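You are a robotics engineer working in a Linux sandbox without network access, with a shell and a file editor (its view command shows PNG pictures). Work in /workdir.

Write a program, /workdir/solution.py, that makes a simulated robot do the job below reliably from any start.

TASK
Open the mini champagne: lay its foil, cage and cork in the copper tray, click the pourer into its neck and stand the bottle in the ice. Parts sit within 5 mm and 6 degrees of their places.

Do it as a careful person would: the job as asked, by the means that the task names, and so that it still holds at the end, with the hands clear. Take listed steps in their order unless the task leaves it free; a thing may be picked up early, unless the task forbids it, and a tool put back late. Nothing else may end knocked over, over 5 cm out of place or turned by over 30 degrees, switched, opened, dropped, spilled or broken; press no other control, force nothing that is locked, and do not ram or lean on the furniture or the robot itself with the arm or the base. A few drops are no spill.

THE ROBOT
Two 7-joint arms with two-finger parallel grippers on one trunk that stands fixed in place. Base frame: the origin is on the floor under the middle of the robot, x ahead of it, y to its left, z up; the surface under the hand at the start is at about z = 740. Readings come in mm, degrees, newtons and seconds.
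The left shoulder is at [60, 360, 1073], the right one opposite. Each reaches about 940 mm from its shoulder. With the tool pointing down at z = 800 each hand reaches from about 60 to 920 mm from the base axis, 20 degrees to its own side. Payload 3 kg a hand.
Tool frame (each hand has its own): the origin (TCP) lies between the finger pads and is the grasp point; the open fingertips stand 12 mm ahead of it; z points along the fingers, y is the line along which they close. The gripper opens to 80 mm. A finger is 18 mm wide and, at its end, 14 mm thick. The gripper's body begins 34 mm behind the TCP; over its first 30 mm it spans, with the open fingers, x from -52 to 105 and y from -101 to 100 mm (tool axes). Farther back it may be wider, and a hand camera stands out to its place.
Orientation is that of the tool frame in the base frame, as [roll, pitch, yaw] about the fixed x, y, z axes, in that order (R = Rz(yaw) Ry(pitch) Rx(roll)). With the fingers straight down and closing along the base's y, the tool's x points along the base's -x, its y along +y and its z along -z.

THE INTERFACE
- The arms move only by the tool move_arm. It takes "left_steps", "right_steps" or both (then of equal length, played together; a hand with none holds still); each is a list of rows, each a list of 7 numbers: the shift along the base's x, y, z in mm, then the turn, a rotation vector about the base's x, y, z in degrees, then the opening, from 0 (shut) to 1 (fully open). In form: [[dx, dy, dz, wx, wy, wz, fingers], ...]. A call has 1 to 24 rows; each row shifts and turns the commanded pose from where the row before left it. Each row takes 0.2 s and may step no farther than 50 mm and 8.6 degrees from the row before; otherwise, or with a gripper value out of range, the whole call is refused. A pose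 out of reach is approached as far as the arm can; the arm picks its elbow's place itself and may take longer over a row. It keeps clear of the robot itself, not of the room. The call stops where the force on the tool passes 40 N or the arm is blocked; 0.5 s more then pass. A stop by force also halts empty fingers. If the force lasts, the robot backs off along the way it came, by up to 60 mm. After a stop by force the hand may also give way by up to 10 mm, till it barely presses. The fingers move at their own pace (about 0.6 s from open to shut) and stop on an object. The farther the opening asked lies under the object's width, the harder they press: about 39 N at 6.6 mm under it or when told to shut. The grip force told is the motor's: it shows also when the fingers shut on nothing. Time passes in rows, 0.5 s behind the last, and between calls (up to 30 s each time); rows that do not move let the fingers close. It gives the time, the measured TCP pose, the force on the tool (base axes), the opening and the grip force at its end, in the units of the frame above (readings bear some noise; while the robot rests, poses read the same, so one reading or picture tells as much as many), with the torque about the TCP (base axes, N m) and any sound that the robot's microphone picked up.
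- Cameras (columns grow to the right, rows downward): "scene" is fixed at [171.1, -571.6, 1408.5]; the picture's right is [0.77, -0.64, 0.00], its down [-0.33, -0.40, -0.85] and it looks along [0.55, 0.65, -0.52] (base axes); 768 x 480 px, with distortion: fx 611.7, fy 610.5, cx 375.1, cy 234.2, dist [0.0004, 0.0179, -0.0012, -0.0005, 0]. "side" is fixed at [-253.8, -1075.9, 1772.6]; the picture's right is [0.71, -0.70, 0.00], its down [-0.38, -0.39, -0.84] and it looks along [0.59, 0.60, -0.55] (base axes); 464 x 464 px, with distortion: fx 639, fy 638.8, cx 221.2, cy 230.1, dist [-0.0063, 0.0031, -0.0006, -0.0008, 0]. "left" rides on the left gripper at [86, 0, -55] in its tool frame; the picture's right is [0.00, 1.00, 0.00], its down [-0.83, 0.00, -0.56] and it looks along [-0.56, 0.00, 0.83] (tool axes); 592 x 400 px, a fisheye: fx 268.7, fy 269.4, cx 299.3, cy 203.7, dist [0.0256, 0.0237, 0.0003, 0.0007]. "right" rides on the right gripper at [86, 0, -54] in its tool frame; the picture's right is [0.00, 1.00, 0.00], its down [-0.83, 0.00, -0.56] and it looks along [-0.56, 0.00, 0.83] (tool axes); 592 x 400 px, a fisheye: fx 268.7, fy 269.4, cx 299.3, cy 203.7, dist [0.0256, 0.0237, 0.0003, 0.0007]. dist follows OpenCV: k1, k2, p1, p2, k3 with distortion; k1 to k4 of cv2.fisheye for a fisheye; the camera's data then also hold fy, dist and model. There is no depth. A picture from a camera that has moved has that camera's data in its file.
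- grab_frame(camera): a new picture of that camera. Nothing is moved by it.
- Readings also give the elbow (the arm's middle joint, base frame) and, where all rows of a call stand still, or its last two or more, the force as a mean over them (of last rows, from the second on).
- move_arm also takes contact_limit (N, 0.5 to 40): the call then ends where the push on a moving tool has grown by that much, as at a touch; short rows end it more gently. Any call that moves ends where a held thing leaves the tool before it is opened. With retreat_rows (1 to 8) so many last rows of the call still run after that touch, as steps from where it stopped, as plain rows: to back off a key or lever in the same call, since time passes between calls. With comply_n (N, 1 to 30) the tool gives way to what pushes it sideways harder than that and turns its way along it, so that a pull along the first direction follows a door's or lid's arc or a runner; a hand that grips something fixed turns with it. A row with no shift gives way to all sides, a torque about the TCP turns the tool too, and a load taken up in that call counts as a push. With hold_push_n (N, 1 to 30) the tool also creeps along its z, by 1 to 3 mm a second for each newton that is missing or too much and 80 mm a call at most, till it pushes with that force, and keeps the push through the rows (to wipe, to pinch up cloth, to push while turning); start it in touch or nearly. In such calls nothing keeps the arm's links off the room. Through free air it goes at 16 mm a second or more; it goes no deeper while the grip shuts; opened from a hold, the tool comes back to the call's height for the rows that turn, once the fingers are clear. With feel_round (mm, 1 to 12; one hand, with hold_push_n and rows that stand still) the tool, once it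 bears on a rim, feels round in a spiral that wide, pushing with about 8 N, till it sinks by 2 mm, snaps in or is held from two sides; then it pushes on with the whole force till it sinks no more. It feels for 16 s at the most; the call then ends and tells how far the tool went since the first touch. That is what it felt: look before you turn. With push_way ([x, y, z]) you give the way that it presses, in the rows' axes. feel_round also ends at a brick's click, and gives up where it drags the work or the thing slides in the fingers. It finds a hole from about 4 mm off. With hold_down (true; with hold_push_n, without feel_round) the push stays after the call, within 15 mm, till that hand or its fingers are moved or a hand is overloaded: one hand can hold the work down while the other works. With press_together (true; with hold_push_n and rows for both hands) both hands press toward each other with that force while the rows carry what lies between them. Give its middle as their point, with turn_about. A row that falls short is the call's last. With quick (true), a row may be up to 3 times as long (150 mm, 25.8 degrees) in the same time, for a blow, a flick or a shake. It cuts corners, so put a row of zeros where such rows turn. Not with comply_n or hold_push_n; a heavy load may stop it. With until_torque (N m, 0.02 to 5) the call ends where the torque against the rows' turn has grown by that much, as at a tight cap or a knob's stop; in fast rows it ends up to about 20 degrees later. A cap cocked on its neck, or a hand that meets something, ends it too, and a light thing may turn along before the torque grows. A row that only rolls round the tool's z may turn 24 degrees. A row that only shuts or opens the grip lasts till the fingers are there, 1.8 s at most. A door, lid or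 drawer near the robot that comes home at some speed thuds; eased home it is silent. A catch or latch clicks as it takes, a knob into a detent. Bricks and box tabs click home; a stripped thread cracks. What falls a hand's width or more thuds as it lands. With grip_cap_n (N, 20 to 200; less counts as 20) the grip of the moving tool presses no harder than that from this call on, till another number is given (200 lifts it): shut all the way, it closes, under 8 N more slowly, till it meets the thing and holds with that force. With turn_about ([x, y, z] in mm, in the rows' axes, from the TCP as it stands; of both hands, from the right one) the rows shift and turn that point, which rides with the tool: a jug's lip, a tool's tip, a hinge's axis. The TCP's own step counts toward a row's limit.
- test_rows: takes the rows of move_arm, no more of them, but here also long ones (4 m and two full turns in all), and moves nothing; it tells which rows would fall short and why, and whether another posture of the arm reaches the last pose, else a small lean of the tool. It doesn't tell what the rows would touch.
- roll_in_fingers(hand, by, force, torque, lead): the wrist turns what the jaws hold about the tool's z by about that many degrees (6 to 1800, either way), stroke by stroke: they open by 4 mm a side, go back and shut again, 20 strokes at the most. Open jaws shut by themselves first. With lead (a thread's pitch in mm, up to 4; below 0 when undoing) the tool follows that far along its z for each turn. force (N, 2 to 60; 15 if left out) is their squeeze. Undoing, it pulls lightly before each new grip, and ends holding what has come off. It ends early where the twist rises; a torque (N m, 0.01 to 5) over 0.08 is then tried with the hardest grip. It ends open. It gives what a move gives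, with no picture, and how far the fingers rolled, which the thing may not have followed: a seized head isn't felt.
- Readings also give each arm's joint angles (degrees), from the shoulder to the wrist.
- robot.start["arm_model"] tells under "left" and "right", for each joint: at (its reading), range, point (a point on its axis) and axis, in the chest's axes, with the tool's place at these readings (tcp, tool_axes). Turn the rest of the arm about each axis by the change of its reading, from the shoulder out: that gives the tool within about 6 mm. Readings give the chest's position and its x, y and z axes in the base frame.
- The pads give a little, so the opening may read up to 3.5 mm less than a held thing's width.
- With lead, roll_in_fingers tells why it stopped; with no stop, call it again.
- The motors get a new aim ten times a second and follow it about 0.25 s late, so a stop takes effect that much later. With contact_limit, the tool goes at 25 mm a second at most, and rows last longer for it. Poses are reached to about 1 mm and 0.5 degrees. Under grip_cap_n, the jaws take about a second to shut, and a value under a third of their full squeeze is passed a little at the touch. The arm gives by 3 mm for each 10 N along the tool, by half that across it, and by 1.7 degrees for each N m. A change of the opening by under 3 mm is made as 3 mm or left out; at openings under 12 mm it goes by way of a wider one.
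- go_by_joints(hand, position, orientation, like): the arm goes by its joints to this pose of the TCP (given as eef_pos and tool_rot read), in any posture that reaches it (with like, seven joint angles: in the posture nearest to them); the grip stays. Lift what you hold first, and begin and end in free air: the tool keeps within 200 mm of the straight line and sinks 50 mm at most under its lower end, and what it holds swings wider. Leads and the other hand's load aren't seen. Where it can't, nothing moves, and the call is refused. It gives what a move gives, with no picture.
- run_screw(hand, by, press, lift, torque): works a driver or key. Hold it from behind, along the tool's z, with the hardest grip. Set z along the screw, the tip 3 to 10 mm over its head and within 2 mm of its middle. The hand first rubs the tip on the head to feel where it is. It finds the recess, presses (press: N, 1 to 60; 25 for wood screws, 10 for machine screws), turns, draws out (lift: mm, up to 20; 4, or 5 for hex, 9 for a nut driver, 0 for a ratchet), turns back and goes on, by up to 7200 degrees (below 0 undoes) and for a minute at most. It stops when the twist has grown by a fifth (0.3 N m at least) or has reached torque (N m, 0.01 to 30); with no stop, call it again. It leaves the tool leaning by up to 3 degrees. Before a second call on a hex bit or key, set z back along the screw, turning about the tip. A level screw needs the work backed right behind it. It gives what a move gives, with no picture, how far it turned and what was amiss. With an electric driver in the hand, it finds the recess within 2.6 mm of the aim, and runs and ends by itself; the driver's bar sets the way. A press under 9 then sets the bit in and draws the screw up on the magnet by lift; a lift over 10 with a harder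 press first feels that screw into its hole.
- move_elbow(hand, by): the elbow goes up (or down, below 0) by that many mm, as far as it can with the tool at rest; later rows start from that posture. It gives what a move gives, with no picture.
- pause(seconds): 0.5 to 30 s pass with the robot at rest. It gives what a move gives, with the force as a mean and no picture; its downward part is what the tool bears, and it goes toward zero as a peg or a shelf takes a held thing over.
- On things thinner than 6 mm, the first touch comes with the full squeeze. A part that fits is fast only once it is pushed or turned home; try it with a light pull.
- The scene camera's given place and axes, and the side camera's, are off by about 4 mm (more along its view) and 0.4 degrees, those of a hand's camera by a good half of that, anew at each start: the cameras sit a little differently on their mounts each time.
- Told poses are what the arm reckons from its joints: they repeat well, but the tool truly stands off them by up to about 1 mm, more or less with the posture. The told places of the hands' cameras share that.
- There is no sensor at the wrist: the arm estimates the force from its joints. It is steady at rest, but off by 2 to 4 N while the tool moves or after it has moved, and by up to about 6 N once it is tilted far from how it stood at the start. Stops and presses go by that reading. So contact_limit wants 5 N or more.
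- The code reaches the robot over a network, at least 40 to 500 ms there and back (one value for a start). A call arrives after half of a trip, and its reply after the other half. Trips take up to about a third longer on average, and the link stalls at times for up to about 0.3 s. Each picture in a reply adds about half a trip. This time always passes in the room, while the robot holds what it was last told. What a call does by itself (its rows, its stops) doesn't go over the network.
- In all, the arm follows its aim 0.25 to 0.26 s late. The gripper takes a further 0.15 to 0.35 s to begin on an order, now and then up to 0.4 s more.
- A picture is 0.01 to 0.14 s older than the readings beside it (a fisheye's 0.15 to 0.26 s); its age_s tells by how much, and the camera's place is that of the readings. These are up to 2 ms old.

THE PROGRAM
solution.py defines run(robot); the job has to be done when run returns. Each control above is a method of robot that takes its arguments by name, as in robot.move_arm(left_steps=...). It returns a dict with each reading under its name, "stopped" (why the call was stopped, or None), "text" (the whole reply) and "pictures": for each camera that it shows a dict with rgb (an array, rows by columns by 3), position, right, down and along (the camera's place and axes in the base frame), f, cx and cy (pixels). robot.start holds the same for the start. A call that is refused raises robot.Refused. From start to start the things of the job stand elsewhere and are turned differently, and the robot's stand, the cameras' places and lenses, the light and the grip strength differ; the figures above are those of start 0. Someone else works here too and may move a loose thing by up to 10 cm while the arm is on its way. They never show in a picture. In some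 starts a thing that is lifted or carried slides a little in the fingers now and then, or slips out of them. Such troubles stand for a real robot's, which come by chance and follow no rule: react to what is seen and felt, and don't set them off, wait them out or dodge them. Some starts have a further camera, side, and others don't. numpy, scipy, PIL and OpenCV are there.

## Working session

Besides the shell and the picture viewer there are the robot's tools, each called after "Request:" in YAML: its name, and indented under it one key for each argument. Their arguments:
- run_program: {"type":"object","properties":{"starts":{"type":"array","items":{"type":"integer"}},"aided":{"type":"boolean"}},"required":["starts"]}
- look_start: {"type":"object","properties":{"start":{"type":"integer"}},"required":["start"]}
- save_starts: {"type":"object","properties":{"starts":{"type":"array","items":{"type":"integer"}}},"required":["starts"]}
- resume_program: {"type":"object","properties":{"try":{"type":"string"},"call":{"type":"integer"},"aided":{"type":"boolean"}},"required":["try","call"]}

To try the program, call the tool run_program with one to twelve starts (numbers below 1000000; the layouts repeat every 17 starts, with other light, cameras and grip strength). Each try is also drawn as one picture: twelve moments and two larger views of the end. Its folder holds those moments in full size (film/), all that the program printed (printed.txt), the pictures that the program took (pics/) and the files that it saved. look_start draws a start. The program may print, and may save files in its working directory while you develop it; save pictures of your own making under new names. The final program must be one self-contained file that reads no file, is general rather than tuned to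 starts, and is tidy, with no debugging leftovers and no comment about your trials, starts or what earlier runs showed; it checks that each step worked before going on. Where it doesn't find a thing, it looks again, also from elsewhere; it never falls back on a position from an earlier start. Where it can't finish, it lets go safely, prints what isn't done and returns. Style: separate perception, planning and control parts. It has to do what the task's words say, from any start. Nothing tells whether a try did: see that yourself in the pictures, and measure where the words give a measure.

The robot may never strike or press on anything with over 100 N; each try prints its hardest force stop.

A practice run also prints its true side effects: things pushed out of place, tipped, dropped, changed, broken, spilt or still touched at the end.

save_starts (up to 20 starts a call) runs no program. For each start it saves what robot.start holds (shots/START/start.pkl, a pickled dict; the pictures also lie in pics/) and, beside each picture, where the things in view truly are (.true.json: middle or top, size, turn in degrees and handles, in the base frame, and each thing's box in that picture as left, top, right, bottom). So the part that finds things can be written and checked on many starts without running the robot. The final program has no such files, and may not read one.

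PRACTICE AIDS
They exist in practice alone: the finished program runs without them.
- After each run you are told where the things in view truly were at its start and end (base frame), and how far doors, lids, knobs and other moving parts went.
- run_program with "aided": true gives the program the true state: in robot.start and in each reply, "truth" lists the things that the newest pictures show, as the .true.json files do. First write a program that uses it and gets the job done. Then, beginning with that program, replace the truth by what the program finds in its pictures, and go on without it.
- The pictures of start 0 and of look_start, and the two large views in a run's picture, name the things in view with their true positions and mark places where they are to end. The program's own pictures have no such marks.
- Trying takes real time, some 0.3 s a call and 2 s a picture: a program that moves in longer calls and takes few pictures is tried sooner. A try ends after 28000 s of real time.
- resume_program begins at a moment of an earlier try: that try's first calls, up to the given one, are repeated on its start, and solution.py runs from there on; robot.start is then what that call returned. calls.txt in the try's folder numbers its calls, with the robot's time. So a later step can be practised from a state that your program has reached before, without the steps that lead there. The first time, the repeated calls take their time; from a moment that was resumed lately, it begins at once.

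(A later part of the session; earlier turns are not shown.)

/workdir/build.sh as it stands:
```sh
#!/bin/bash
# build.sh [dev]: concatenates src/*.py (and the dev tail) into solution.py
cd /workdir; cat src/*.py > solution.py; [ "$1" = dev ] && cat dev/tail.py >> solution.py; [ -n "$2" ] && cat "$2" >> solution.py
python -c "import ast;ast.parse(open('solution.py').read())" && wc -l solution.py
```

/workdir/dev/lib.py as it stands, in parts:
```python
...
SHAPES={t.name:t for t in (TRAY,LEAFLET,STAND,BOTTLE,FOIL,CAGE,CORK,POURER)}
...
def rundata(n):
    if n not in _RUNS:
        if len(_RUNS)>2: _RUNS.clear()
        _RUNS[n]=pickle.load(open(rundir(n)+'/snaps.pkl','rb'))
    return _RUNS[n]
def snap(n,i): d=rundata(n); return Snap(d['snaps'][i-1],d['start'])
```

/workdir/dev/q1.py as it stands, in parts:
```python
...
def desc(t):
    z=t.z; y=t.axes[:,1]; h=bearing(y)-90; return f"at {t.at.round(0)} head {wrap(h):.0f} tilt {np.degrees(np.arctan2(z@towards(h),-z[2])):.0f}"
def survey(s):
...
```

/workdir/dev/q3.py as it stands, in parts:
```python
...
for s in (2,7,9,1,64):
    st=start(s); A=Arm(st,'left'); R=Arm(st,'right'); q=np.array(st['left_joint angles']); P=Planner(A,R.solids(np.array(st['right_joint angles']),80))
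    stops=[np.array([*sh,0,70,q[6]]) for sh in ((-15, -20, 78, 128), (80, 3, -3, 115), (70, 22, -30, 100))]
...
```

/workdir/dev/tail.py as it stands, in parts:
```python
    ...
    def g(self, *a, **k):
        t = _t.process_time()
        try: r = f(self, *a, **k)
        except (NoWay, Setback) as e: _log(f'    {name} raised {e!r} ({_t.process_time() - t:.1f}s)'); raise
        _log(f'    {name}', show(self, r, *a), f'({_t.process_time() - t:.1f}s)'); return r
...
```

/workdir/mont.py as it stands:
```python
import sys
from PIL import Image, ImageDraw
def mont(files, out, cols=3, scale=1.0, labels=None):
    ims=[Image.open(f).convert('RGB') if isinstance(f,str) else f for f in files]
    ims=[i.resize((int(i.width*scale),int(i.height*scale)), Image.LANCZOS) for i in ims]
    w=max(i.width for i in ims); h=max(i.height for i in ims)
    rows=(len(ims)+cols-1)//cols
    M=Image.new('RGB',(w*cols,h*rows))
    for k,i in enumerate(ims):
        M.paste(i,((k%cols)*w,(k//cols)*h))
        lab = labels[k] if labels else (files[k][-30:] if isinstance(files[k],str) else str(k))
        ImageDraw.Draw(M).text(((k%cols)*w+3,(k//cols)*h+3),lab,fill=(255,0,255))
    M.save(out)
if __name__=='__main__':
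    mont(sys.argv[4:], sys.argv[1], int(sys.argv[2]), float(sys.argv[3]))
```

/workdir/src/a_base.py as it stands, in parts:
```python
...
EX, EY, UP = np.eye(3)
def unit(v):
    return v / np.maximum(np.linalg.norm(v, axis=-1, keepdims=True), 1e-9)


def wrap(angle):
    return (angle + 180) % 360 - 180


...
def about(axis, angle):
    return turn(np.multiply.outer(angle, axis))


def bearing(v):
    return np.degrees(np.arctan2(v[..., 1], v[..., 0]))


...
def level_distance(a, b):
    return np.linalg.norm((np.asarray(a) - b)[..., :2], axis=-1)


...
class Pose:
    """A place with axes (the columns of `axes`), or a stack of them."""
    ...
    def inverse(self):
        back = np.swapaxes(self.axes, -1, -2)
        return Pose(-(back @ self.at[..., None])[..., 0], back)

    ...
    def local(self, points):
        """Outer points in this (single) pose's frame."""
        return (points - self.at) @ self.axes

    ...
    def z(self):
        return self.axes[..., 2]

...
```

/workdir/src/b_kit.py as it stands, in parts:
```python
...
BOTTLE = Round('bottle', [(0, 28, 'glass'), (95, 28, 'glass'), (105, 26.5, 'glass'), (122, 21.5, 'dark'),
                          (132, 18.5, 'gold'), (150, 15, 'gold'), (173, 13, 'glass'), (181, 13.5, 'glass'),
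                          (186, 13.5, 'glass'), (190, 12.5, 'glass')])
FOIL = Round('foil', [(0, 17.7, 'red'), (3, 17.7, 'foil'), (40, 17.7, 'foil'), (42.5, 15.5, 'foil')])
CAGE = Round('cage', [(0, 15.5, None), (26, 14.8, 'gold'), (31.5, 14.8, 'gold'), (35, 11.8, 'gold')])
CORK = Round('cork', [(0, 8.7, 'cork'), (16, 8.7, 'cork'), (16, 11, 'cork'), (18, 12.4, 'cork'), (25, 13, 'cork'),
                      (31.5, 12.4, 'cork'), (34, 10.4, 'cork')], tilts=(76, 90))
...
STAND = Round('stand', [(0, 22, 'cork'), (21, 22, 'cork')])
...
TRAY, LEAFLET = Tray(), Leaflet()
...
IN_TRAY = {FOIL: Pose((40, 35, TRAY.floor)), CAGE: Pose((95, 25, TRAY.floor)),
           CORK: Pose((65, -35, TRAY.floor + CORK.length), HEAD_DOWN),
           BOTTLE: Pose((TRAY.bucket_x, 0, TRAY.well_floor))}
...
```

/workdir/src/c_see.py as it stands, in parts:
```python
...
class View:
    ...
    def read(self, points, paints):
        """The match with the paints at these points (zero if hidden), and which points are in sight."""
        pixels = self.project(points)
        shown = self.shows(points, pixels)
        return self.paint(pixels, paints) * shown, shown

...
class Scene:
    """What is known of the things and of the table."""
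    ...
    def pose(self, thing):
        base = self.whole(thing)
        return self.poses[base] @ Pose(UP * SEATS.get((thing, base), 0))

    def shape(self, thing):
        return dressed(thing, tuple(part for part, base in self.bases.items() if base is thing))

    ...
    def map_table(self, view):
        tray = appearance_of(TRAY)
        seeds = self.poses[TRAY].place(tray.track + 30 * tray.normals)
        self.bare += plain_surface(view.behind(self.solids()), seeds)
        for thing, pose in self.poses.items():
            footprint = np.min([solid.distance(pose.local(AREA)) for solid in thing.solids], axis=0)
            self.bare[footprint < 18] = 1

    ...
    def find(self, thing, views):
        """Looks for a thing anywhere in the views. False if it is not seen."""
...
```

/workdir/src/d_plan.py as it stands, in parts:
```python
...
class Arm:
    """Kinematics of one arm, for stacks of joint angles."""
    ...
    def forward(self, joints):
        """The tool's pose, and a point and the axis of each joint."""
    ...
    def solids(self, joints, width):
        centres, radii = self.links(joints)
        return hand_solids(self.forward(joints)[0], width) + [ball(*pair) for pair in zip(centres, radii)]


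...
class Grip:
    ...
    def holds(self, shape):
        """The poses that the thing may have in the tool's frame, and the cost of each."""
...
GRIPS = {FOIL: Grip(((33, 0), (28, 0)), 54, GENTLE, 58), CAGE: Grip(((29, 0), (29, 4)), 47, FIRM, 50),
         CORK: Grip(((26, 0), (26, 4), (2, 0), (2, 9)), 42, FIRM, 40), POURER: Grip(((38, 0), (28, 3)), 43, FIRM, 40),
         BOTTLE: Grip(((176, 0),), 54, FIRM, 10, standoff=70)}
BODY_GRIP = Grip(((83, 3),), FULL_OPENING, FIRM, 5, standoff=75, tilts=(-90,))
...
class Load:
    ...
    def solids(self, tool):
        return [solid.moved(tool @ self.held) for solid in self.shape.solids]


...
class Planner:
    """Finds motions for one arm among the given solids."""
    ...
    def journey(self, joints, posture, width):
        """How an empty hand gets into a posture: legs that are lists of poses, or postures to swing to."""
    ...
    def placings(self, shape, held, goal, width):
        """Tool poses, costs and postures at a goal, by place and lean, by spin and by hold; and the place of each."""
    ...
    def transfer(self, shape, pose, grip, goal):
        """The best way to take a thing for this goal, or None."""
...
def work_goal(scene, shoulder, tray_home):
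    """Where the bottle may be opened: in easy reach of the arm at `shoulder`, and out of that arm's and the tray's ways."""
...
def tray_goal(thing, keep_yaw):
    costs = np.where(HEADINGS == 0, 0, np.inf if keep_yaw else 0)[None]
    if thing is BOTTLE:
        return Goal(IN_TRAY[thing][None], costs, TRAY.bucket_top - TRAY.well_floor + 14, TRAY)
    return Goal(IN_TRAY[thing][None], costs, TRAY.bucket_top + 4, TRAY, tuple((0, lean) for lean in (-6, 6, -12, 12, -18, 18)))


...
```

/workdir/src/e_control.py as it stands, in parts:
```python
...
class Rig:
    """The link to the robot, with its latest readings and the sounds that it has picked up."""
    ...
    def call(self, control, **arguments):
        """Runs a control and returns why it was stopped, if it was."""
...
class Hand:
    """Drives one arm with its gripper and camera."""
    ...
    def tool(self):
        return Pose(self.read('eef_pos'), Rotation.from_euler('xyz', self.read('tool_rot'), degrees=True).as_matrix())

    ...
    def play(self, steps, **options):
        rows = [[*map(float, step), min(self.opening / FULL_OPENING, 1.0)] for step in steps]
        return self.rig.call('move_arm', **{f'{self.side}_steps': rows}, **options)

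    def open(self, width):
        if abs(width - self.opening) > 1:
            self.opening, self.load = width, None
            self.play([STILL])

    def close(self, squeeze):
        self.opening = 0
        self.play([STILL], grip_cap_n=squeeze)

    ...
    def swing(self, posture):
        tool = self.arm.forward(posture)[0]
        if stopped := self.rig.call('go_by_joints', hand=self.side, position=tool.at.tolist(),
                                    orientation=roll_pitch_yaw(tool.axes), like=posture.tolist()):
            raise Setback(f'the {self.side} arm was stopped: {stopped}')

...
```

```bash
cd /workdir && grep -n -A16 "approach tray" runs/026_start9/log.txt | sed 's/ q\[[^]]*\]//' | cut -c1-190; cd dev; python - <<'EOF'
from lib import *
for run in (9,7,2):
  d=rundata((26,run))
  for i,s in enumerate(d['snaps']):
    T=s['truth']
    if 'tray' in T and any(k in T and T[k]['centre'][2]<800 for k in ('foil','cage')):
        t=Pose(T['tray']['centre'],about(UP,T['tray']['yaw']))
        print(run,i+1,s['n'],T['tray']['centre'],T['tray']['yaw'],[(k,(t.local(np.array(T[k]['centre']))-IN_TRAY[SHAPES[k]].at)[:2].round().tolist()) for k in ('foil','cage','cork') if k in T and abs(t.local(np.array(T[k]['centre']))[1])<70 and T[k]['centre'][2]<800])
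EOF
```

```text
17:    approach tray cost 0.0 pick [ 788.6 -112.6  820. ] h101 t0 l0 anchor None (0.4s)
18-  #16 20s r 5  [ 788.2 -113.   859.6] h101 t0 l0 F[-0.3  0.1  0.9] w52.1  
19-  #17 23s r 8 {'contact_limit': 7.0} [ 788.2 -112.6  820.5] h101 t0 l-0 F[-1.3 -1.2 -0.3] w52.1  
20-  #18 24s r 1 {'grip_cap_n': 200} [ 787.8 -112.9  820.1] h101 t0 l0 F[-1.8 -1.6 -1.1] w30.4  
21-  #19 28s r 16  [ 717.7 -173.3  817.9] h101 t-0 l0 F[ 1.7  2.3 -1.6] w29.8  
22-  #20 29s r 1  [ 718.1 -173.3  820.6] h101 t-0 l0 F[-1.8  0.  -1.6] w51.8  
23-  #21 32s r 10  [ 717.8 -173.5  930.5] h101 t-0 l0 F[-1.5 -0.7 -2.4] w51.8  
24-  #23 picture 7 right
25-    confirm tray True [ 728.6 -187.9  740. ] y-9.3 z[0. 0. 1.] ERR [  0.6   0.1 -48. ] yaw -0.3 tilt 0.0/0 (0.0s)
26-    journey [10] (0.0s)
27-  #24 36s r 10  [ 539.9 -389.6 1080.5] h35 t0 l0 F[ 0.4 -1.1 -0.5] w51.8  
28-    journey [0, 'J', 'J', 'J', 4] (1.4s)
29-    journey ['J', 'J', 0, 'J', 'J', 'J', 4] (1.5s)
30-  #25 41s l J  [ 287.6  -40.9 1030.5] h-51 t-11 l22 F[0.9 2.2 0. ] w80.0 dq2 
31-  #26 44s l J  [ 184.2 -102.2  995.6] h-65 t-16 l3 F[1.5 1.8 0.4] w80.0 dq0 
32-  #27 47s l J  [416.6  82.4 876.7] h62 t-65 l22 F[-0.4  0.4  0.4] w80.0 dq0 
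33-  #28 48s l J  [668.3 226.8 911.6] h93 t-64 l1 F[-0.2  0.6  0.6] w80.0 dq2 
--
203:    approach tray cost 0.0 pick [ 718.9 -170.6  820. ] h101 t0 l0 anchor None (0.5s)
204-  #163 297s r 5  [ 718.7 -170.   859.5] h102 t0 l0 F[-0.6 -0.5 -1. ] w51.5  
205-  #164 299s r 8 {'contact_limit': 7.0} [ 719.7 -170.6  821.4] h101 t0 l-0 F[-1.   0.6  0.8] w51.5  
206-  #165 301s r 1 {'grip_cap_n': 200} [ 718.1 -170.9  819.8] h102 t0 l0 F[-3.9 -1.5  0.1] w30.4  
207-  #166 305s r 16  [ 787.2 -114.3  817.1] h101 t-0 l0 F[-2.5 -2.8 -1.7] w29.8  
208-  #167 306s r 1  [ 788.6 -112.9  821.2] h101 t0 l-1 F[ 0.2 -0.9 -1.2] w51.8  
209-  #168 308s r 10  [ 786.7 -113.2  930.5] h101 t0 l-1 F[-0.2  0.1 -1.2] w51.8  
210-  #170 picture 28 right
211-    confirm tray True [ 798.9 -127.4  740. ] y-7.5 z[0. 0. 1.] ERR [  0.9   0.6 -48. ] yaw -0.5 tilt 0.0/0 (0.0s)
212-  #171 311s l 1  [618.4 152.7 825.5] h120 t-90 l-0 F[-0.6  1.2  0.6] w79.7  
213-  #172 313s l 7  [581.6 217.3 825.8] h120 t-90 l-0 F[-0.6  0.2  1.6] w79.7  
214-  #173 317s r 1  [ 786.7 -113.3  930.5] h101 t0 l-1 F[ 0.3  0.5 -1.2] w54.6  
215-    journey [1, 'J', 2] (0.1s)
216-  #174 318s r 1  [ 786.4 -113.8  960.2] h101 t-0 l-0 F[-0.4  0.6 -1.2] w54.6  
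217-  #175 323s r J  [ 600.8   97.9 1020.2] h-110 t-53 l-0 F[0.9 5.4 0.6] w54.6 dq1 
218-  #176 324s r 2  [600.7  99.1 958.6] h-110 t-53 l0 F[0.7 2.3 1. ] w54.6  
219-  #178 picture 29 right
9 12 59 [728.0, -188.0, 788.0] -9.0 [('foil', [1.0, -0.0])]
9 13 63 [728.0, -188.0, 788.0] -9.0 [('foil', [1.0, -0.0])]
9 14 70 [728.0, -188.0, 788.0] -9.0 [('foil', [1.0, -0.0])]
9 15 77 [728.0, -188.0, 788.0] -9.0 [('foil', [1.0, -0.0]), ('cage', [1.0, 1.0])]
9 16 85 [728.0, -188.0, 788.0] -9.0 [('foil', [1.0, -0.0])]
9 17 92 [728.0, -188.0, 788.0] -9.0 [('foil', [1.0, -0.0])]
9 18 98 [728.0, -188.0, 788.0] -9.0 [('foil', [1.0, -0.0])]
9 19 103 [728.0, -188.0, 788.0] -9.0 [('foil', [1.0, -0.0]), ('cage', [1.0, 1.0])]
9 20 111 [728.0, -188.0, 788.0] -9.0 [('foil', [1.0, -0.0]), ('cage', [1.0, 1.0])]
9 21 118 [728.0, -188.0, 788.0] -9.0 [('foil', [1.0, -0.0]), ('cage', [1.0, 1.0])]
9 22 123 [728.0, -188.0, 788.0] -9.0 [('foil', [1.0, -0.0]), ('cage', [1.0, 1.0])]
9 23 129 [728.0, -188.0, 788.0] -9.0 [('foil', [1.0, -0.0]), ('cage', [1.0, 1.0])]
9 24 136 [728.0, -188.0, 788.0] -9.0 [('foil', [1.0, -0.0]), ('cage', [1.0, 1.0]), ('cork', [1.0, 2.0])]
9 25 139 [728.0, -188.0, 788.0] -9.0 [('foil', [1.0, -0.0]), ('cage', [1.0, 1.0])]
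9 26 145 [728.0, -188.0, 788.0] -9.0 [('foil', [1.0, -0.0]), ('cage', [1.0, 1.0]), ('cork', [1.0, 2.0])]
9 27 162 [728.0, -188.0, 788.0] -9.0 [('foil', [1.0, -0.0]), ('cage', [1.0, 1.0]), ('cork', [1.0, 2.0])]
9 28 170 [798.0, -128.0, 788.0] -7.0 [('foil', [16.0, 5.0]), ('cage', [16.0, 2.0]), ('cork', [8.0, -10.0])]
9 29 178 [798.0, -128.0, 788.0] -7.0 [('foil', [16.0, 5.0]), ('cage', [16.0, 2.0])]
9 30 185 [798.0, -128.0, 788.0] -7.0 [('foil', [16.0, 5.0])]
9 31 191 [798.0, -128.0, 788.0] -7.0 [('foil', [16.0, 5.0])]
9 32 194 [798.0, -128.0, 788.0] -7.0 [('foil', [16.0, 5.0])]
9 33 201 [798.0, -128.0, 788.0] -7.0 [('foil', [16.0, 5.0]), ('cage', [16.0, 2.0]), ('cork', [8.0, -10.0])]
9 34 209 [798.0, -128.0, 788.0] -7.0 [('foil', [16.0, 5.0]), ('cage', [16.0, 2.0]), ('cork', [8.0, -10.0])]
7 12 56 [760.0, -259.0, 788.0] 64.0 [('foil', [3.0, -3.0])]
7 13 61 [760.0, -259.0, 788.0] 64.0 [('foil', [3.0, -3.0])]
7 14 68 [760.0, -259.0, 788.0] 64.0 [('foil', [3.0, -3.0])]
7 15 75 [760.0, -259.0, 788.0] 64.0 [('foil', [3.0, -3.0]), ('cage', [3.0, -3.0])]
7 16 81 [760.0, -259.0, 788.0] 64.0 [('foil', [3.0, -3.0])]
7 17 89 [760.0, -259.0, 788.0] 64.0 [('foil', [3.0, -3.0]), ('cork', [-330.0, -16.0])]
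7 18 96 [760.0, -259.0, 788.0] 64.0 [('foil', [3.0, -3.0]), ('cork', [-329.0, -20.0])]
7 19 101 [760.0, -259.0, 788.0] 64.0 [('foil', [3.0, -3.0]), ('cork', [-329.0, -20.0])]
7 20 110 [760.0, -259.0, 788.0] 64.0 [('foil', [3.0, -3.0]), ('cork', [-317.0, -25.0])]
7 21 116 [760.0, -259.0, 788.0] 64.0 [('foil', [3.0, -3.0]), ('cork', [-324.0, -23.0])]
7 22 121 [760.0, -259.0, 788.0] 64.0 [('foil', [3.0, -3.0]), ('cork', [-324.0, -23.0])]
7 23 127 [760.0, -259.0, 788.0] 64.0 [('foil', [3.0, -3.0]), ('cage', [3.0, -3.0])]
7 24 134 [760.0, -259.0, 788.0] 64.0 [('foil', [3.0, -3.0]), ('cage', [3.0, -3.0]), ('cork', [1.0, -1.0])]
7 25 137 [760.0, -259.0, 788.0] 64.0 [('foil', [3.0, -3.0]), ('cage', [3.0, -3.0]), ('cork', [1.0, -1.0])]
7 26 143 [760.0, -259.0, 788.0] 64.0 [('foil', [3.0, -3.0]), ('cage', [3.0, -3.0]), ('cork', [1.0, -1.0])]
7 27 158 [760.0, -259.0, 788.0] 64.0 [('foil', [3.0, -3.0]), ('cage', [3.0, -3.0]), ('cork', [1.0, -1.0])]
7 28 166 [874.0, -172.0, 788.0] 60.0 [('foil', [7.0, 2.0]), ('cage', [6.0, 2.0]), ('cork', [3.0, 1.0])]
7 29 174 [874.0, -172.0, 788.0] 60.0 [('foil', [7.0, 2.0]), ('cage', [6.0, 2.0]), ('cork', [3.0, 1.0])]
7 30 181 [874.0, -172.0, 788.0] 60.0 [('foil', [7.0, 2.0])]
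7 31 187 [874.0, -172.0, 788.0] 60.0 [('foil', [7.0, 2.0])]
7 32 192 [874.0, -172.0, 788.0] 60.0 [('foil', [7.0, 2.0]), ('cage', [6.0, 2.0]), ('cork', [3.0, 1.0])]
7 33 198 [874.0, -172.0, 788.0] 60.0 [('foil', [7.0, 2.0]), ('cage', [6.0, 2.0]), ('cork', [3.0, 1.0])]
7 34 205 [874.0, -172.0, 788.0] 60.0 [('foil', [7.0, 2.0]), ('cage', [6.0, 2.0]), ('cork', [3.0, 1.0])]
2 13 60 [747.0, -144.0, 788.0] -53.0 [('foil', [1.0, 2.0])]
2 14 64 [747.0, -144.0, 788.0] -53.0 [('foil', [1.0, 2.0])]
2 15 69 [747.0, -144.0, 788.0] -53.0 [('foil', [1.0, 2.0])]
2 16 76 [747.0, -144.0, 788.0] -53.0 [('foil', [1.0, 2.0])]
2 17 83 [747.0, -144.0, 788.0] -53.0 [('foil', [1.0, 2.0]), ('cage', [0.0, 3.0])]
2 18 89 [747.0, -144.0, 788.0] -53.0 [('foil', [1.0, 2.0])]
2 19 97 [747.0, -144.0, 788.0] -53.0 [('foil', [1.0, 2.0]), ('cage', [0.0, 3.0])]
2 20 104 [747.0, -144.0, 788.0] -53.0 [('foil', [1.0, 2.0]), ('cage', [0.0, 3.0])]
2 21 109 [747.0, -144.0, 788.0] -53.0 [('foil', [1.0, 2.0]), ('cage', [0.0, 3.0])]
2 22 116 [747.0, -144.0, 788.0] -53.0 [('foil', [1.0, 2.0]), ('cage', [0.0, 3.0])]
2 23 122 [747.0, -144.0, 788.0] -53.0 [('foil', [1.0, 2.0]), ('cage', [0.0, 3.0])]
2 24 126 [747.0, -144.0, 788.0] -53.0 [('foil', [1.0, 2.0]), ('cage', [0.0, 3.0])]
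2 25 133 [747.0, -144.0, 788.0] -53.0 [('foil', [1.0, 2.0]), ('cage', [0.0, 3.0])]
2 26 139 [747.0, -144.0, 788.0] -53.0 [('foil', [1.0, 2.0]), ('cage', [0.0, 3.0]), ('cork', [0.0, 2.0])]
2 27 144 [747.0, -144.0, 788.0] -53.0 [('foil', [1.0, 2.0]), ('cork', [0.0, 2.0])]
2 28 151 [747.0, -144.0, 788.0] -53.0 [('foil', [1.0, 2.0])]
2 29 165 [747.0, -144.0, 788.0] -53.0 [('foil', [1.0, 2.0]), ('cage', [0.0, 3.0]), ('cork', [0.0, 2.0])]
2 30 173 [767.0, -88.0, 788.0] -55.0 [('foil', [1.0, 2.0]), ('cage', [1.0, 3.0]), ('cork', [-0.0, 2.0])]
2 31 179 [767.0, -88.0, 788.0] -55.0 [('foil', [1.0, 2.0])]
```

View /workdir/runs/026_start2/film.png

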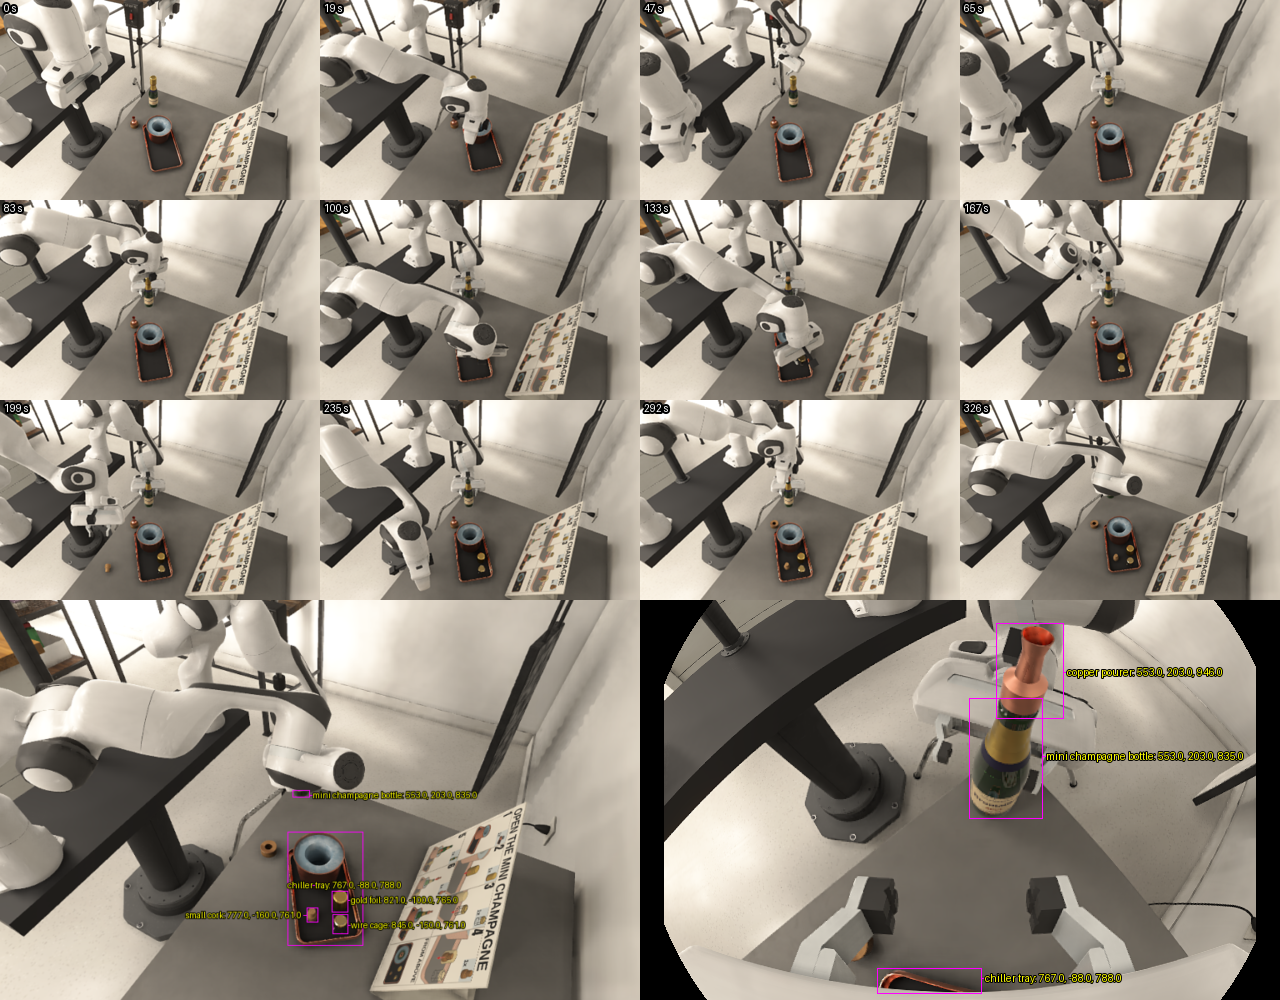

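```bash
cd /workdir && tail -22 runs/026_start2/log.txt | cut -c1-190; cat > dev/y3.py <<'EOF'

def run(robot):
    np.set_printoptions(precision=1, suppress=True, linewidth=200)
    rig=Rig(robot); h=Hand(rig,'right')
    def show(t):
        T={x['name'].split()[-1]:x for x in robot.grab_frame(camera='scene')['truth']}
        tr=T['tray']; p=Pose(tr['centre'],about(UP,tr['yaw']))
        print(t,h.tool.at,h.read('force'),h.read('moment'),h.width,tr['centre'],tr['yaw'],tr.get('tilt'),[(k,(p.local(np.array(T[k]['centre']))-IN_TRAY[S].at)[:2].round().tolist()) for k,S in (('foil',FOIL),('cage',CAGE),('cork',CORK)) if k in T])
    show('start'); h.close(200); show('closed'); rig.call('pause',seconds=3); show('3s')
    h.play([[4.4,3.6,0,0,0,0]]*8); show('half'); rig.call('pause',seconds=3); show('3s')
    h.play([[4.4,3.6,0,0,0,0]]*8); show('all')
    h.open(52); show('open')
EOF
./build.sh x dev/y3.py
```

```text
    journey [11] (0.0s)
  #163 302s r 11  [ 721.4 -144.9  930.4] h8 t0 l0 F[0.2 1.4 3.4] w51.8 q[18 34  0 91  0 55 10]  
  #165 picture 29 right
    confirm tray True [ 748.7 -143.   740. ] y-52.7 z[0. 0. 1.] ERR [  1.7   1.  -48. ] yaw 0.3 tilt 0.0/0 (0.1s)
    approach tray cost 0.0 pick [ 721.2 -144.9  820. ] h7 t0 l0 anchor None (0.5s)
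  #166 305s r 5  [ 721.2 -144.6  859.9] h7 t0 l0 F[0.4 0.7 0.4] w51.8 q[18 40  0 92  0 48 11]  
  #167 307s r 8 {'contact_limit': 7.0} [ 721.2 -145.   820.2] h7 t0 l0 F[-1.5 -0.8 -1.9] w51.8 q[18 44  0 92  0 44 11]  
  #168 308s r 1 {'grip_cap_n': 200} [ 721.  -144.3  820.1] h8 t0 l0 F[-1.4  2.1 -0.7] w30.2 q[18 44  0 92  0 44 11]  
  #169 311s r 11  [740.5 -87.1 816.6] h7 t-0 l0 F[-5.2 -7.   0.9] w29.5 q[21 51  1 78  0 50 15]  
  #170 313s r 1  [740.6 -87.2 816.5] h7 t-0 l0 F[-3.2 -1.1  1. ] w51.5 q[21 51  1 78  0 50 15]  
  #171 315s r 10  [740.8 -83.1 929.7] h7 t-0 l-0 F[-2.9  1.6  1. ] w51.5 q[22 42  1 78 -1 61 15]  
  #173 picture 30 right
    confirm tray True [769.  -87.4 740. ] y-54.9 z[0. 0. 1.] ERR [  2.    0.6 -48. ] yaw 0.1 tilt 0.0/0 (0.0s)
  #174 318s l 1  [579.  132.7 824.1] h120 t-90 l0 F[ 2.7 -2.2 -4.1] w80.0 q[ 36  41 -26 134 138  95  18]  
  #175 320s l 7  [540.9 197.5 824.2] h120 t-90 l-0 F[ 1.9 -3.4 -2.2] w80.0 q[ 32  40 -30 141 131 103  14]  
  #176 322s r 1  [740.7 -83.1 929.6] h7 t-0 l-0 F[-1.4  0.6 -0.2] w54.5 q[22 42  1 78 -1 61 15]  
    journey [15] (0.0s)
  #177 325s r 15  [623.5  94.4 958.3] h-40 t-53 l0 F[-3.1 -0.5  0.3] w54.5 q[19 55 14 58 36 90 62]  
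  #179 picture 31 right
    confirm bottle False  (0.1s)
    find bottle True [552.2 203.5 739.9] y32.0 z[ 0. -0.  1.] ERR [-0.6  0.3 -0.1] yaw -13.0 tilt 0.2/0 (0.6s)
    approach raised NoWay('there is no way to take the bottle') (51.9s)
1972 solution.py
```

Request:
resume_program:
  try: "026_start9"
  call: 164
  aided: true

```text
start 9: the program ran to its end; ended at 315 s after 13 calls; force stops 0; side effects: mini is still touched; picture: runs/027_start9/film.png
truly, at the start (base frame, mm): chiller tray middle [798.0, -129.0, 788.0], turned -9.0 degrees; mini champagne bottle middle [761.0, 172.0, 835.0], turned -91.0 degrees; gold foil middle [761.0, 172.0, 932.0], turned -91.0 degrees; copper pourer middle [635.0, 10.0, 777.0], turned -90.0 degrees
truly, at the end (base frame, mm): chiller tray middle [800.0, -128.0, 788.0], turned -7.0 degrees; mini champagne bottle middle [618.0, 154.0, 837.0], turned -89.0 degrees; gold foil middle [858.0, -94.0, 765.0], turned -80.0 degrees; wire cage middle [913.0, -115.0, 761.0], turned -12.0 degrees; small cork middle [865.0, -179.0, 761.0], turned -153.0 degrees; copper pourer middle [617.0, 154.0, 948.0], turned -90.0 degrees; bottle leaflet middle [1104.0, -79.0, 873.0], turned -106.0 degrees; flute foot middle [890.0, -505.0, 756.0], turned -90.0 degrees
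start [ 719.7 -170.5  821.3] [-1.   0.6  0.8] [-0.1 -0.  -0.1] 51.5 [728.0, -188.0, 788.0] -9.0 0 [('foil', [1.0, -0.0]), ('cage', [1.0, 1.0]), ('cork', [1.0, 2.0])]
closed [ 718.1 -171.   819.5] [-2.4 -1.4  0.3] [0.1 0.7 0.2] 30.4 [729.0, -188.0, 788.0] -9.0 0 [('foil', [1.0, -0.0]), ('cage', [1.0, 1.0]), ('cork', [1.0, 2.0])]
3s [ 718.1 -171.   819.5] [-3.  -1.4  0.3] [0.1 0.3 0.2] 30.4 [729.0, -188.0, 788.0] -9.0 0 [('foil', [1.0, -0.0]), ('cage', [1.0, 1.0]), ('cork', [1.0, 2.0])]
half [ 753.7 -142.4  817. ] [-0.1 -1.  -6.3] [-0.  -0.1 -0. ] 29.8 [765.0, -158.0, 788.0] -8.0 0 [('foil', [7.0, 2.0]), ('cage', [8.0, 1.0]), ('cork', [2.0, -5.0])]
3s [ 754.1 -142.   817.5] [-0.6  0.1 -4.4] [-0.2  0.2 -0.1] 29.8 [765.0, -158.0, 789.0] -8.0 0 [('foil', [7.0, 2.0]), ('cage', [9.0, 1.0]), ('cork', [3.0, -5.0])]
all [ 789.  -113.7  818.2] [-4.2 -2.8 -1.2] [-0.4  0.4  0.2] 29.8 [800.0, -128.0, 788.0] -7.0 0 [('foil', [15.0, 5.0]), ('cage', [16.0, 1.0]), ('cork', [6.0, -9.0])]
open [ 789.4 -113.4  820.6] [ 0.3 -0.8  0.7] [-0.1  0.2  0.1] 51.8 [800.0, -128.0, 788.0] -7.0 0 [('foil', [13.0, 6.0]), ('cage', [16.0, 2.0]), ('cork', [6.0, -8.0])]
```

```bash
cd /workdir && cat > dev/y3.py <<'EOF'

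def run(robot):
    np.set_printoptions(precision=1, suppress=True, linewidth=200)
    rig=Rig(robot); h=Hand(rig,'right')
    def show(t):
        T={x['name'].split()[-1]:x for x in robot.grab_frame(camera='scene')['truth']}
        tr=T['tray']; p=Pose(tr['centre'],about(UP,tr['yaw']))
        print(t,h.tool.at,h.read('force'),h.width,tr['centre'],tr['yaw'],tr.get('tilt'),[(p.local(np.array(T[k]['centre']))-IN_TRAY[S].at)[:2].round().tolist() for k,S in (('foil',FOIL),('cage',CAGE),('cork',CORK)) if k in T])
    D=np.array([70,58,0,0,0,0.]); Z=np.array([0,0,1,0,0,0.])
    show('start'); h.open(35); h.play([D/16]*16); show('loose'); h.play([-D/16]*16); show('loose back')
    h.open(52); h.close(20); h.play([D/16]*16); show('gentle'); h.open(52); h.close(20); h.play([-D/5]*5); show('gentle fast back')
    h.open(52); h.close(200); h.play([2*Z]*6); show('lifted'); h.play([D/12]*12); show('carried'); h.play([-1.5*Z]*8); h.open(52); show('open')
EOF
./build.sh x dev/y3.py
```

```text
1972 solution.py
```

Request:
resume_program:
  try: "026_start9"
  call: 164
  aided: true

```text
start 9: the program ran to its end; ended at 333 s after 23 calls; force stops 0; side effects: mini is still touched; picture: runs/028_start9/film.png
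truly, at the start (base frame, mm): chiller tray middle [798.0, -129.0, 788.0], turned -9.0 degrees; mini champagne bottle middle [761.0, 172.0, 835.0], turned -91.0 degrees; gold foil middle [761.0, 172.0, 932.0], turned -91.0 degrees; copper pourer middle [635.0, 10.0, 777.0], turned -90.0 degrees
truly, at the end (base frame, mm): chiller tray middle [808.0, -130.0, 788.0], turned -9.0 degrees; mini champagne bottle middle [618.0, 154.0, 837.0], turned -89.0 degrees; gold foil middle [894.0, -88.0, 765.0], turned -88.0 degrees; wire cage middle [924.0, -107.0, 761.0], turned -21.0 degrees; small cork middle [891.0, -189.0, 761.0], turned -155.0 degrees; copper pourer middle [617.0, 154.0, 948.0], turned -90.0 degrees; bottle leaflet middle [1104.0, -79.0, 873.0], turned -106.0 degrees; flute foot middle [890.0, -505.0, 756.0], turned -90.0 degrees
start [ 719.7 -170.5  821.3] [-1.   0.6  0.8] 51.5 [728.0, -188.0, 788.0] -9.0 0 [[1.0, -0.0], [1.0, 1.0], [1.0, 2.0]]
loose [ 788.6 -115.6  820.6] [-6.2 -5.5  2.1] 35.6 [797.0, -138.0, 788.0] -11.0 0 [[13.0, -0.0], [15.0, -5.0], [10.0, -4.0]]
loose back [ 718.5 -168.4  819.7] [ 1.4  6.4 -0.9] 32.2 [728.0, -184.0, 788.0] -13.0 0 [[11.0, 1.0], [14.0, 1.0], [12.0, -2.0]]
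gentle [ 789.  -113.   817.4] [-1.  -2.4 -2. ] 30.1 [800.0, -130.0, 788.0] -9.0 0 [[28.0, 7.0], [16.0, 2.0], [21.0, -13.0]]
gentle fast back [ 719.3 -171.1  817.3] [ 3.4  3.4 -0.4] 30.1 [730.0, -188.0, 788.0] -10.0 0 [[30.0, 14.0], [16.0, 10.0], [23.0, -10.0]]
lifted [ 719.1 -171.5  832.1] [ -0.3   0.9 -10.8] 30.1 [732.0, -188.0, 799.0] -10.0 4 [[33.0, 14.0], [18.0, 11.0], [26.0, -10.0]]
carried [ 788.6 -114.3  832.8] [ -1.6  -1.9 -10.1] 30.4 [802.0, -131.0, 798.0] -9.0 4 [[40.0, 18.0], [18.0, 15.0], [27.0, -10.0]]
open [ 791.5 -113.7  826.9] [-0.4  1.  -0.5] 51.5 [808.0, -130.0, 788.0] -9.0 0 [[38.0, 20.0], [16.0, 16.0], [26.0, -10.0]]
```

```bash
cd /workdir && cat > dev/y3.py <<'EOF'

def run(robot):
    robot.pause(seconds=0.5)
EOF
./build.sh x dev/y3.py; cd dev; cat > q4.py <<'EOF'
# placing costs for limited tray moves
from q1 import *
import io,contextlib
for s in map(int,sys.argv[1:]):
    with contextlib.redirect_stdout(io.StringIO()): st,sc=survey(s)
    A=Arm(st,'right'); T0=sc.poses[TRAY]; B=sc.poses.pop(BOTTLE)
    home=unit((A.shoulder-T0.at)*(1,1,0))
    for sw in (-24,-12,0,12,24):
        sc.poses[TRAY]=Pose(T0.at+home*44,about(UP,sw)@T0.axes); t0=time.time(); out=f'{s:2d} yaw{wrap(T0.yaw+sw-bearing(-home)):5.0f}'
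        D=[level_distance((sc.poses[TRAY]@IN_TRAY[t]).at,A.shoulder) for t in (FOIL,CAGE,CORK)]
        for t in (FOIL,CAGE,CORK): sc.poses.pop(t,None)
        for t,d in zip((FOIL,CAGE,CORK),D):
            P=Planner(A,sc.solids(),sc.poses); g=GRIPS[t]; held,hc=g.holds(t); goal=tray_goal(t,False)
            tz=held.inverse().z[:,2]; ok=(tz>.6) if t is CORK else (tz<-.6)
            tools,c,q,si=P.placings(t,held[ok],goal,g.opening); c=c+hc[ok]
            out+=f' | {d:.0f} flat {c[0].min():.1f}/{(c[0]<1.5).sum()} lean {c[1:].min():.1f}/{(c[1:]<2).sum()}'
            sc.poses[t]=sc.poses[TRAY]@IN_TRAY[t]
        print(out)
EOF
export OMP_NUM_THREADS=1 OPENBLAS_NUM_THREADS=1; (python q4.py 7 4 > /tmp/a0 2>&1 &  python q4.py 9 16 > /tmp/a1 2>&1; wait); cat /tmp/a0 /tmp/a1
```

```text
1963 solution.py
 7 yaw   24 | 817 flat 1.4/1 lean 1.4/5 | 872 flat inf/0 lean 2.2/0 | 866 flat inf/0 lean inf/0
 7 yaw   36 | 806 flat 1.1/1 lean 0.8/23 | 859 flat 0.9/2 lean 1.3/8 | 866 flat inf/0 lean inf/0
 7 yaw   48 | 796 flat 0.1/24 lean 0.8/31 | 843 flat 1.2/2 lean 1.0/97 | 863 flat inf/0 lean inf/0
 7 yaw   60 | 784 flat 0.1/35 lean 0.7/97 | 825 flat 0.7/8 lean 0.8/183 | 857 flat inf/0 lean 2.1/0
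 7 yaw   72 | 774 flat 0.1/43 lean 0.7/190 | 805 flat 0.3/18 lean 0.7/200 | 848 flat inf/0 lean 1.4/12
 4 yaw  -98 | 785 flat 0.2/34 lean 0.6/235 | 773 flat 0.1/137 lean 0.6/524 | 713 flat 0.2/127 lean 0.8/338
 4 yaw  -86 | 793 flat 0.3/16 lean 0.7/148 | 792 flat 0.1/95 lean 0.6/421 | 727 flat 0.2/123 lean 0.8/302
 4 yaw  -74 | 800 flat 1.0/1 lean 0.8/71 | 809 flat 0.1/33 lean 0.6/315 | 743 flat 0.2/110 lean 0.8/252
 4 yaw  -62 | 804 flat 1.0/1 lean 1.1/29 | 825 flat 0.1/21 lean 0.6/194 | 758 flat 0.2/92 lean 0.8/182
 4 yaw  -50 | 807 flat 1.0/1 lean 1.5/10 | 837 flat 0.2/21 lean 0.7/96 | 773 flat 0.2/68 lean 0.9/119
 9 yaw  -51 | 781 flat 1.0/2 lean 0.8/39 | 810 flat 0.1/37 lean 0.6/217 | 746 flat 0.2/91 lean 0.8/193
 9 yaw  -39 | 782 flat 1.0/2 lean 1.1/22 | 820 flat 0.1/34 lean 0.6/126 | 761 flat 0.2/66 lean 0.9/127
 9 yaw  -27 | 780 flat 1.0/2 lean 1.4/10 | 825 flat 0.1/26 lean 0.6/91 | 774 flat 0.2/42 lean 0.9/71
 9 yaw  -15 | 777 flat 1.0/2 lean 1.5/5 | 827 flat 0.2/22 lean 0.6/60 | 784 flat 0.3/19 lean 0.9/50
 9 yaw   -3 | 771 flat 0.9/3 lean 1.2/14 | 825 flat 0.2/17 lean 0.6/49 | 793 flat 0.4/11 lean 1.1/24
16 yaw   12 | 759 flat 0.2/9 lean 0.8/30 | 815 flat 0.3/22 lean 0.6/49 | 797 flat 0.6/8 lean 1.1/18
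16 yaw   24 | 750 flat 0.1/22 lean 0.8/64 | 805 flat 0.2/24 lean 0.6/109 | 800 flat 0.7/7 lean 1.0/23
16 yaw   36 | 739 flat 0.1/39 lean 0.7/132 | 791 flat 0.2/37 lean 0.6/178 | 799 flat 0.7/5 lean 1.0/30
16 yaw   48 | 728 flat 0.1/47 lean 0.7/195 | 775 flat 0.1/45 lean 0.6/213 | 796 flat 0.6/5 lean 1.0/51
16 yaw   60 | 717 flat 0.1/50 lean 0.6/289 | 757 flat 0.1/68 lean 0.6/233 | 789 flat 0.4/21 lean 0.9/79
```

Request:
resume_program:
  try: "026_start9"
  call: 164
  aided: true

```text
start 9: the program ran to its end; ended at 300 s after 1 calls; force stops 0; side effects: mini is still touched; picture: runs/029_start9/film.png
truly, at the start (base frame, mm): chiller tray middle [798.0, -129.0, 788.0], turned -9.0 degrees; mini champagne bottle middle [761.0, 172.0, 835.0], turned -91.0 degrees; gold foil middle [761.0, 172.0, 932.0], turned -91.0 degrees; copper pourer middle [635.0, 10.0, 777.0], turned -90.0 degrees
truly, at the end (base frame, mm): chiller tray middle [728.0, -188.0, 788.0], turned -9.0 degrees; mini champagne bottle middle [618.0, 154.0, 837.0], turned -89.0 degrees; gold foil middle [774.0, -160.0, 765.0], turned -78.0 degrees; wire cage middle [827.0, -177.0, 761.0], turned -7.0 degrees; small cork middle [788.0, -231.0, 761.0], turned -144.0 degrees; copper pourer middle [617.0, 154.0, 948.0], turned -90.0 degrees; flute foot middle [890.0, -505.0, 756.0], turned -90.0 degrees; bottle leaflet middle [1104.0, -79.0, 873.0], turned -106.0 degrees; flute foot middle [847.0, -583.0, 756.0], turned -90.0 degrees
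```

```bash
cd /workdir && sed -n 1,26p runs/026_start5/log.txt | cut -c1-170; tail -3 runs/026_start5/calls.txt | cut -c1-400; cd dev; python - <<'EOF'
from q1 import *
d=rundata((26,5)); s=snap((26,5),5); print(len(d['snaps']))
st=d['start']; A=Arm(st,'left'); R=Arm(st,'right')
sc=Scene(); V=[snap((26,5),i).view for i in (3,4,5)]
for th in (TRAY,LEAFLET,STAND,BOTTLE): print(sc.find(th,V))
for v in V: sc.map_table(v)
q=np.array(st['left_joint angles']); qr=np.array(s.d['reading']['right_joint angles'])
P=Planner(A,sc.solids(BOTTLE)+R.solids(qr,80),sc.poses)
T=P.transfer(sc.shape(BOTTLE),sc.pose(BOTTLE),BODY_GRIP,work_goal(sc,R.shoulder,sc.pose(TRAY)))
print(desc(T.pick),T.posture,T.cost)
P=Planner(A,sc.solids()+R.solids(qr,80),sc.poses)
print(q,desc(A.forward(q)[0]))
for l in P.journey(q,T.posture,80):
    if isinstance(l,list): print('rows',len(l), l and desc(l[-1]))
    else: print(l,desc(A.forward(l)[0]),A.forward(l)[1][[3,5]].round())
print(A.low,A.high)
EOF
```

```text
  #2 picture 1 left
  #4 picture 2 right
  #6 picture 3 left
  #8 picture 4 right
    journey [6] (0.0s)
  #9 7s r 6  [ 539.4 -390.  1079.6] h35 t0 l0 F[-0.8 -2.1 -0.1] w80.1 q[  2 -12  -5 131  -1  61 -38]  
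  #11 picture 5 right
    find tray True [579.3 -59.8 740. ] y-167.4 z[0. 0. 1.] ERR [ -4.7  -2.8 -48. ] yaw -0.4 tilt 0.0/0 (0.2s)
    find leaflet True [534.2 139.8 740. ] y-10.9 z[0. 0. 1.]  (0.7s)
    find stand True [ 537.7 -213.6  740. ] y0.0 z[0. 0. 1.] ERR [ -2.3   1.4 -37. ] yaw 0.0 tilt 0.0/0 (1.5s)
    find bottle True [307.   -5.4 739.9] y122.0 z[0. 0. 1.] ERR [-9.7  0.8 -0.1] yaw 1.0 tilt 0.2/0 (1.4s)
    journey [0, 'J', 'J', 1] (0.4s)
    journey ['J', 'J', 0, 'J', 'J', 1] (0.4s)
  #12 16s l J  [ 287.3  -40.2 1031. ] h-47 t-9 l22 F[-1.   2.   1.7] w80.1 q[-14 -19  77 128  -1  70  15] dq1 
  #13 19s l J  [ 183.9 -102.8  994.8] h-62 t-16 l4 F[-3.3  0.8  0.4] w80.1 q[ 78   3  -3 124   0  70  14] dq2 
  REFUSED go_by_joints go_by_joints was refused: it found no way there; nothing moved
    approach raised Setback('go_by_joints was refused: it found no way there; nothing moved') (0.7s)
    journey [0, 'J', 'J', 1] (0.3s)
  REFUSED go_by_joints go_by_joints was refused: it found no way there; nothing moved
    approach raised Setback('go_by_joints was refused: it found no way there; nothing moved') (0.6s)
    journey [0, 'J', 'J', 1] (0.3s)
  REFUSED go_by_joints go_by_joints was refused: it found no way there; nothing moved
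    approach raised Setback('go_by_joints was refused: it found no way there; nothing moved') (0.6s)
    journey [0, 'J', 'J', 1] (0.3s)
  REFUSED go_by_joints go_by_joints was refused: it found no way there; nothing moved
    approach raised Setback('go_by_joints was refused: it found no way there; nothing moved') (0.6s)
11 7.9 s grab_frame
12 15.5 s go_by_joints
13 18.9 s go_by_joints
5
True
True
True
True
at [305.  -4. 823.] head 152 tilt -90 [ 125.57   35.4   -26.54  158.43 -107.51   78.48   14.77] 2.8968093769271643
[  8.1  -9.8   6.1 125.2   1.3  64.4  13.8] at [ 542.  235. 1101.] head 0 tilt 0
[-15.  -20.   78.  128.    0.   70.   13.8] at [ 287.  -40. 1031.] head -48 tilt -9 [[  -8.  258. 1376.]
 [ 205.  -42. 1240.]]
[ 80.    3.   -5.  124.    0.   70.   13.8] at [ 184. -102.  995.] head -62 tilt -17 [[  84.  264. 1384.]
 [ 177.  -80. 1219.]]
rows 0 []
[ 92.45  20.01  -8.88 126.25 -43.62  69.44  12.93] at [229. -81. 882.] head -112 tilt -45 [[  65.  175. 1342.]
 [ 108. -105. 1070.]]
[ 125.57   35.4   -26.54  158.43 -107.51   78.48   14.77] at [238.  31. 823.] head 152 tilt -90 [[ -52.  141. 1288.]
 [  45.  109.  908.]]
rows 1 at [238.  31. 823.] head 152 tilt -90
[-164.  -99. -164.    6. -164.  -33. -209.] [164.  99. 164. 174. 164. 179. 119.]
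```

View /workdir/runs/026_start5/film/11_25s.png

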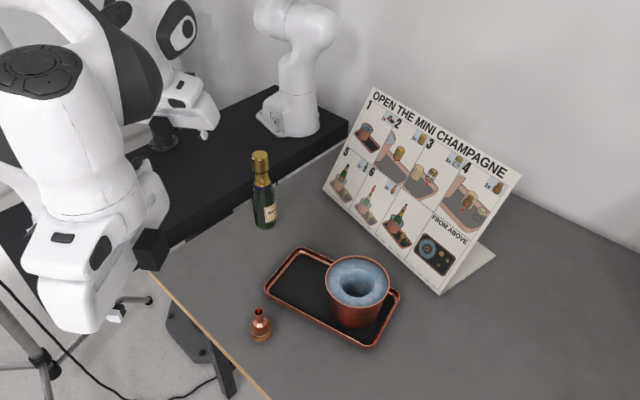

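```bash
cd /workdir && cat > dev/y3.py <<'EOF'

def run(robot):
    np.set_printoptions(precision=0, suppress=True, linewidth=200)
    rig=Rig(robot); h=Hand(rig,'left')
    print([k for k in robot.start])
    def test(name,rows):
        r=robot.test_rows(left_steps=[[*map(float,x),1] for x in rows]); print(name,r['text'][:420].replace('\n',' | '))
    test('x-',[[-15,4,0,0,0,0]]*20)
    test('x- low',[[0,0,-130,0,0,0]]+[[-15,4,0,0,0,0]]*20)
    test('y-',[[0,-15,0,0,0,0]]*20)
    q0=h.joints
    for q in ([92.45,20.01,-8.88,126.25,-43.62,69.44,12.93],[86,11,-7,125,-20,70,13],[85,15,-9,126,-44,69,13],[80,20,-9,126,-44,69,13],[75,20,-9,140,-70,69,13]):
        q=np.array(q,float)
        try: h.swing(q); print('ok',q,h.joints,h.arm.forward(q)[1][[3,5]].ravel()); h.swing(q0)
        except Setback as e: print('no',q,h.arm.forward(q)[1][[3,5]].ravel(),e)
EOF
./build.sh x dev/y3.py
```

```text
1975 solution.py
```

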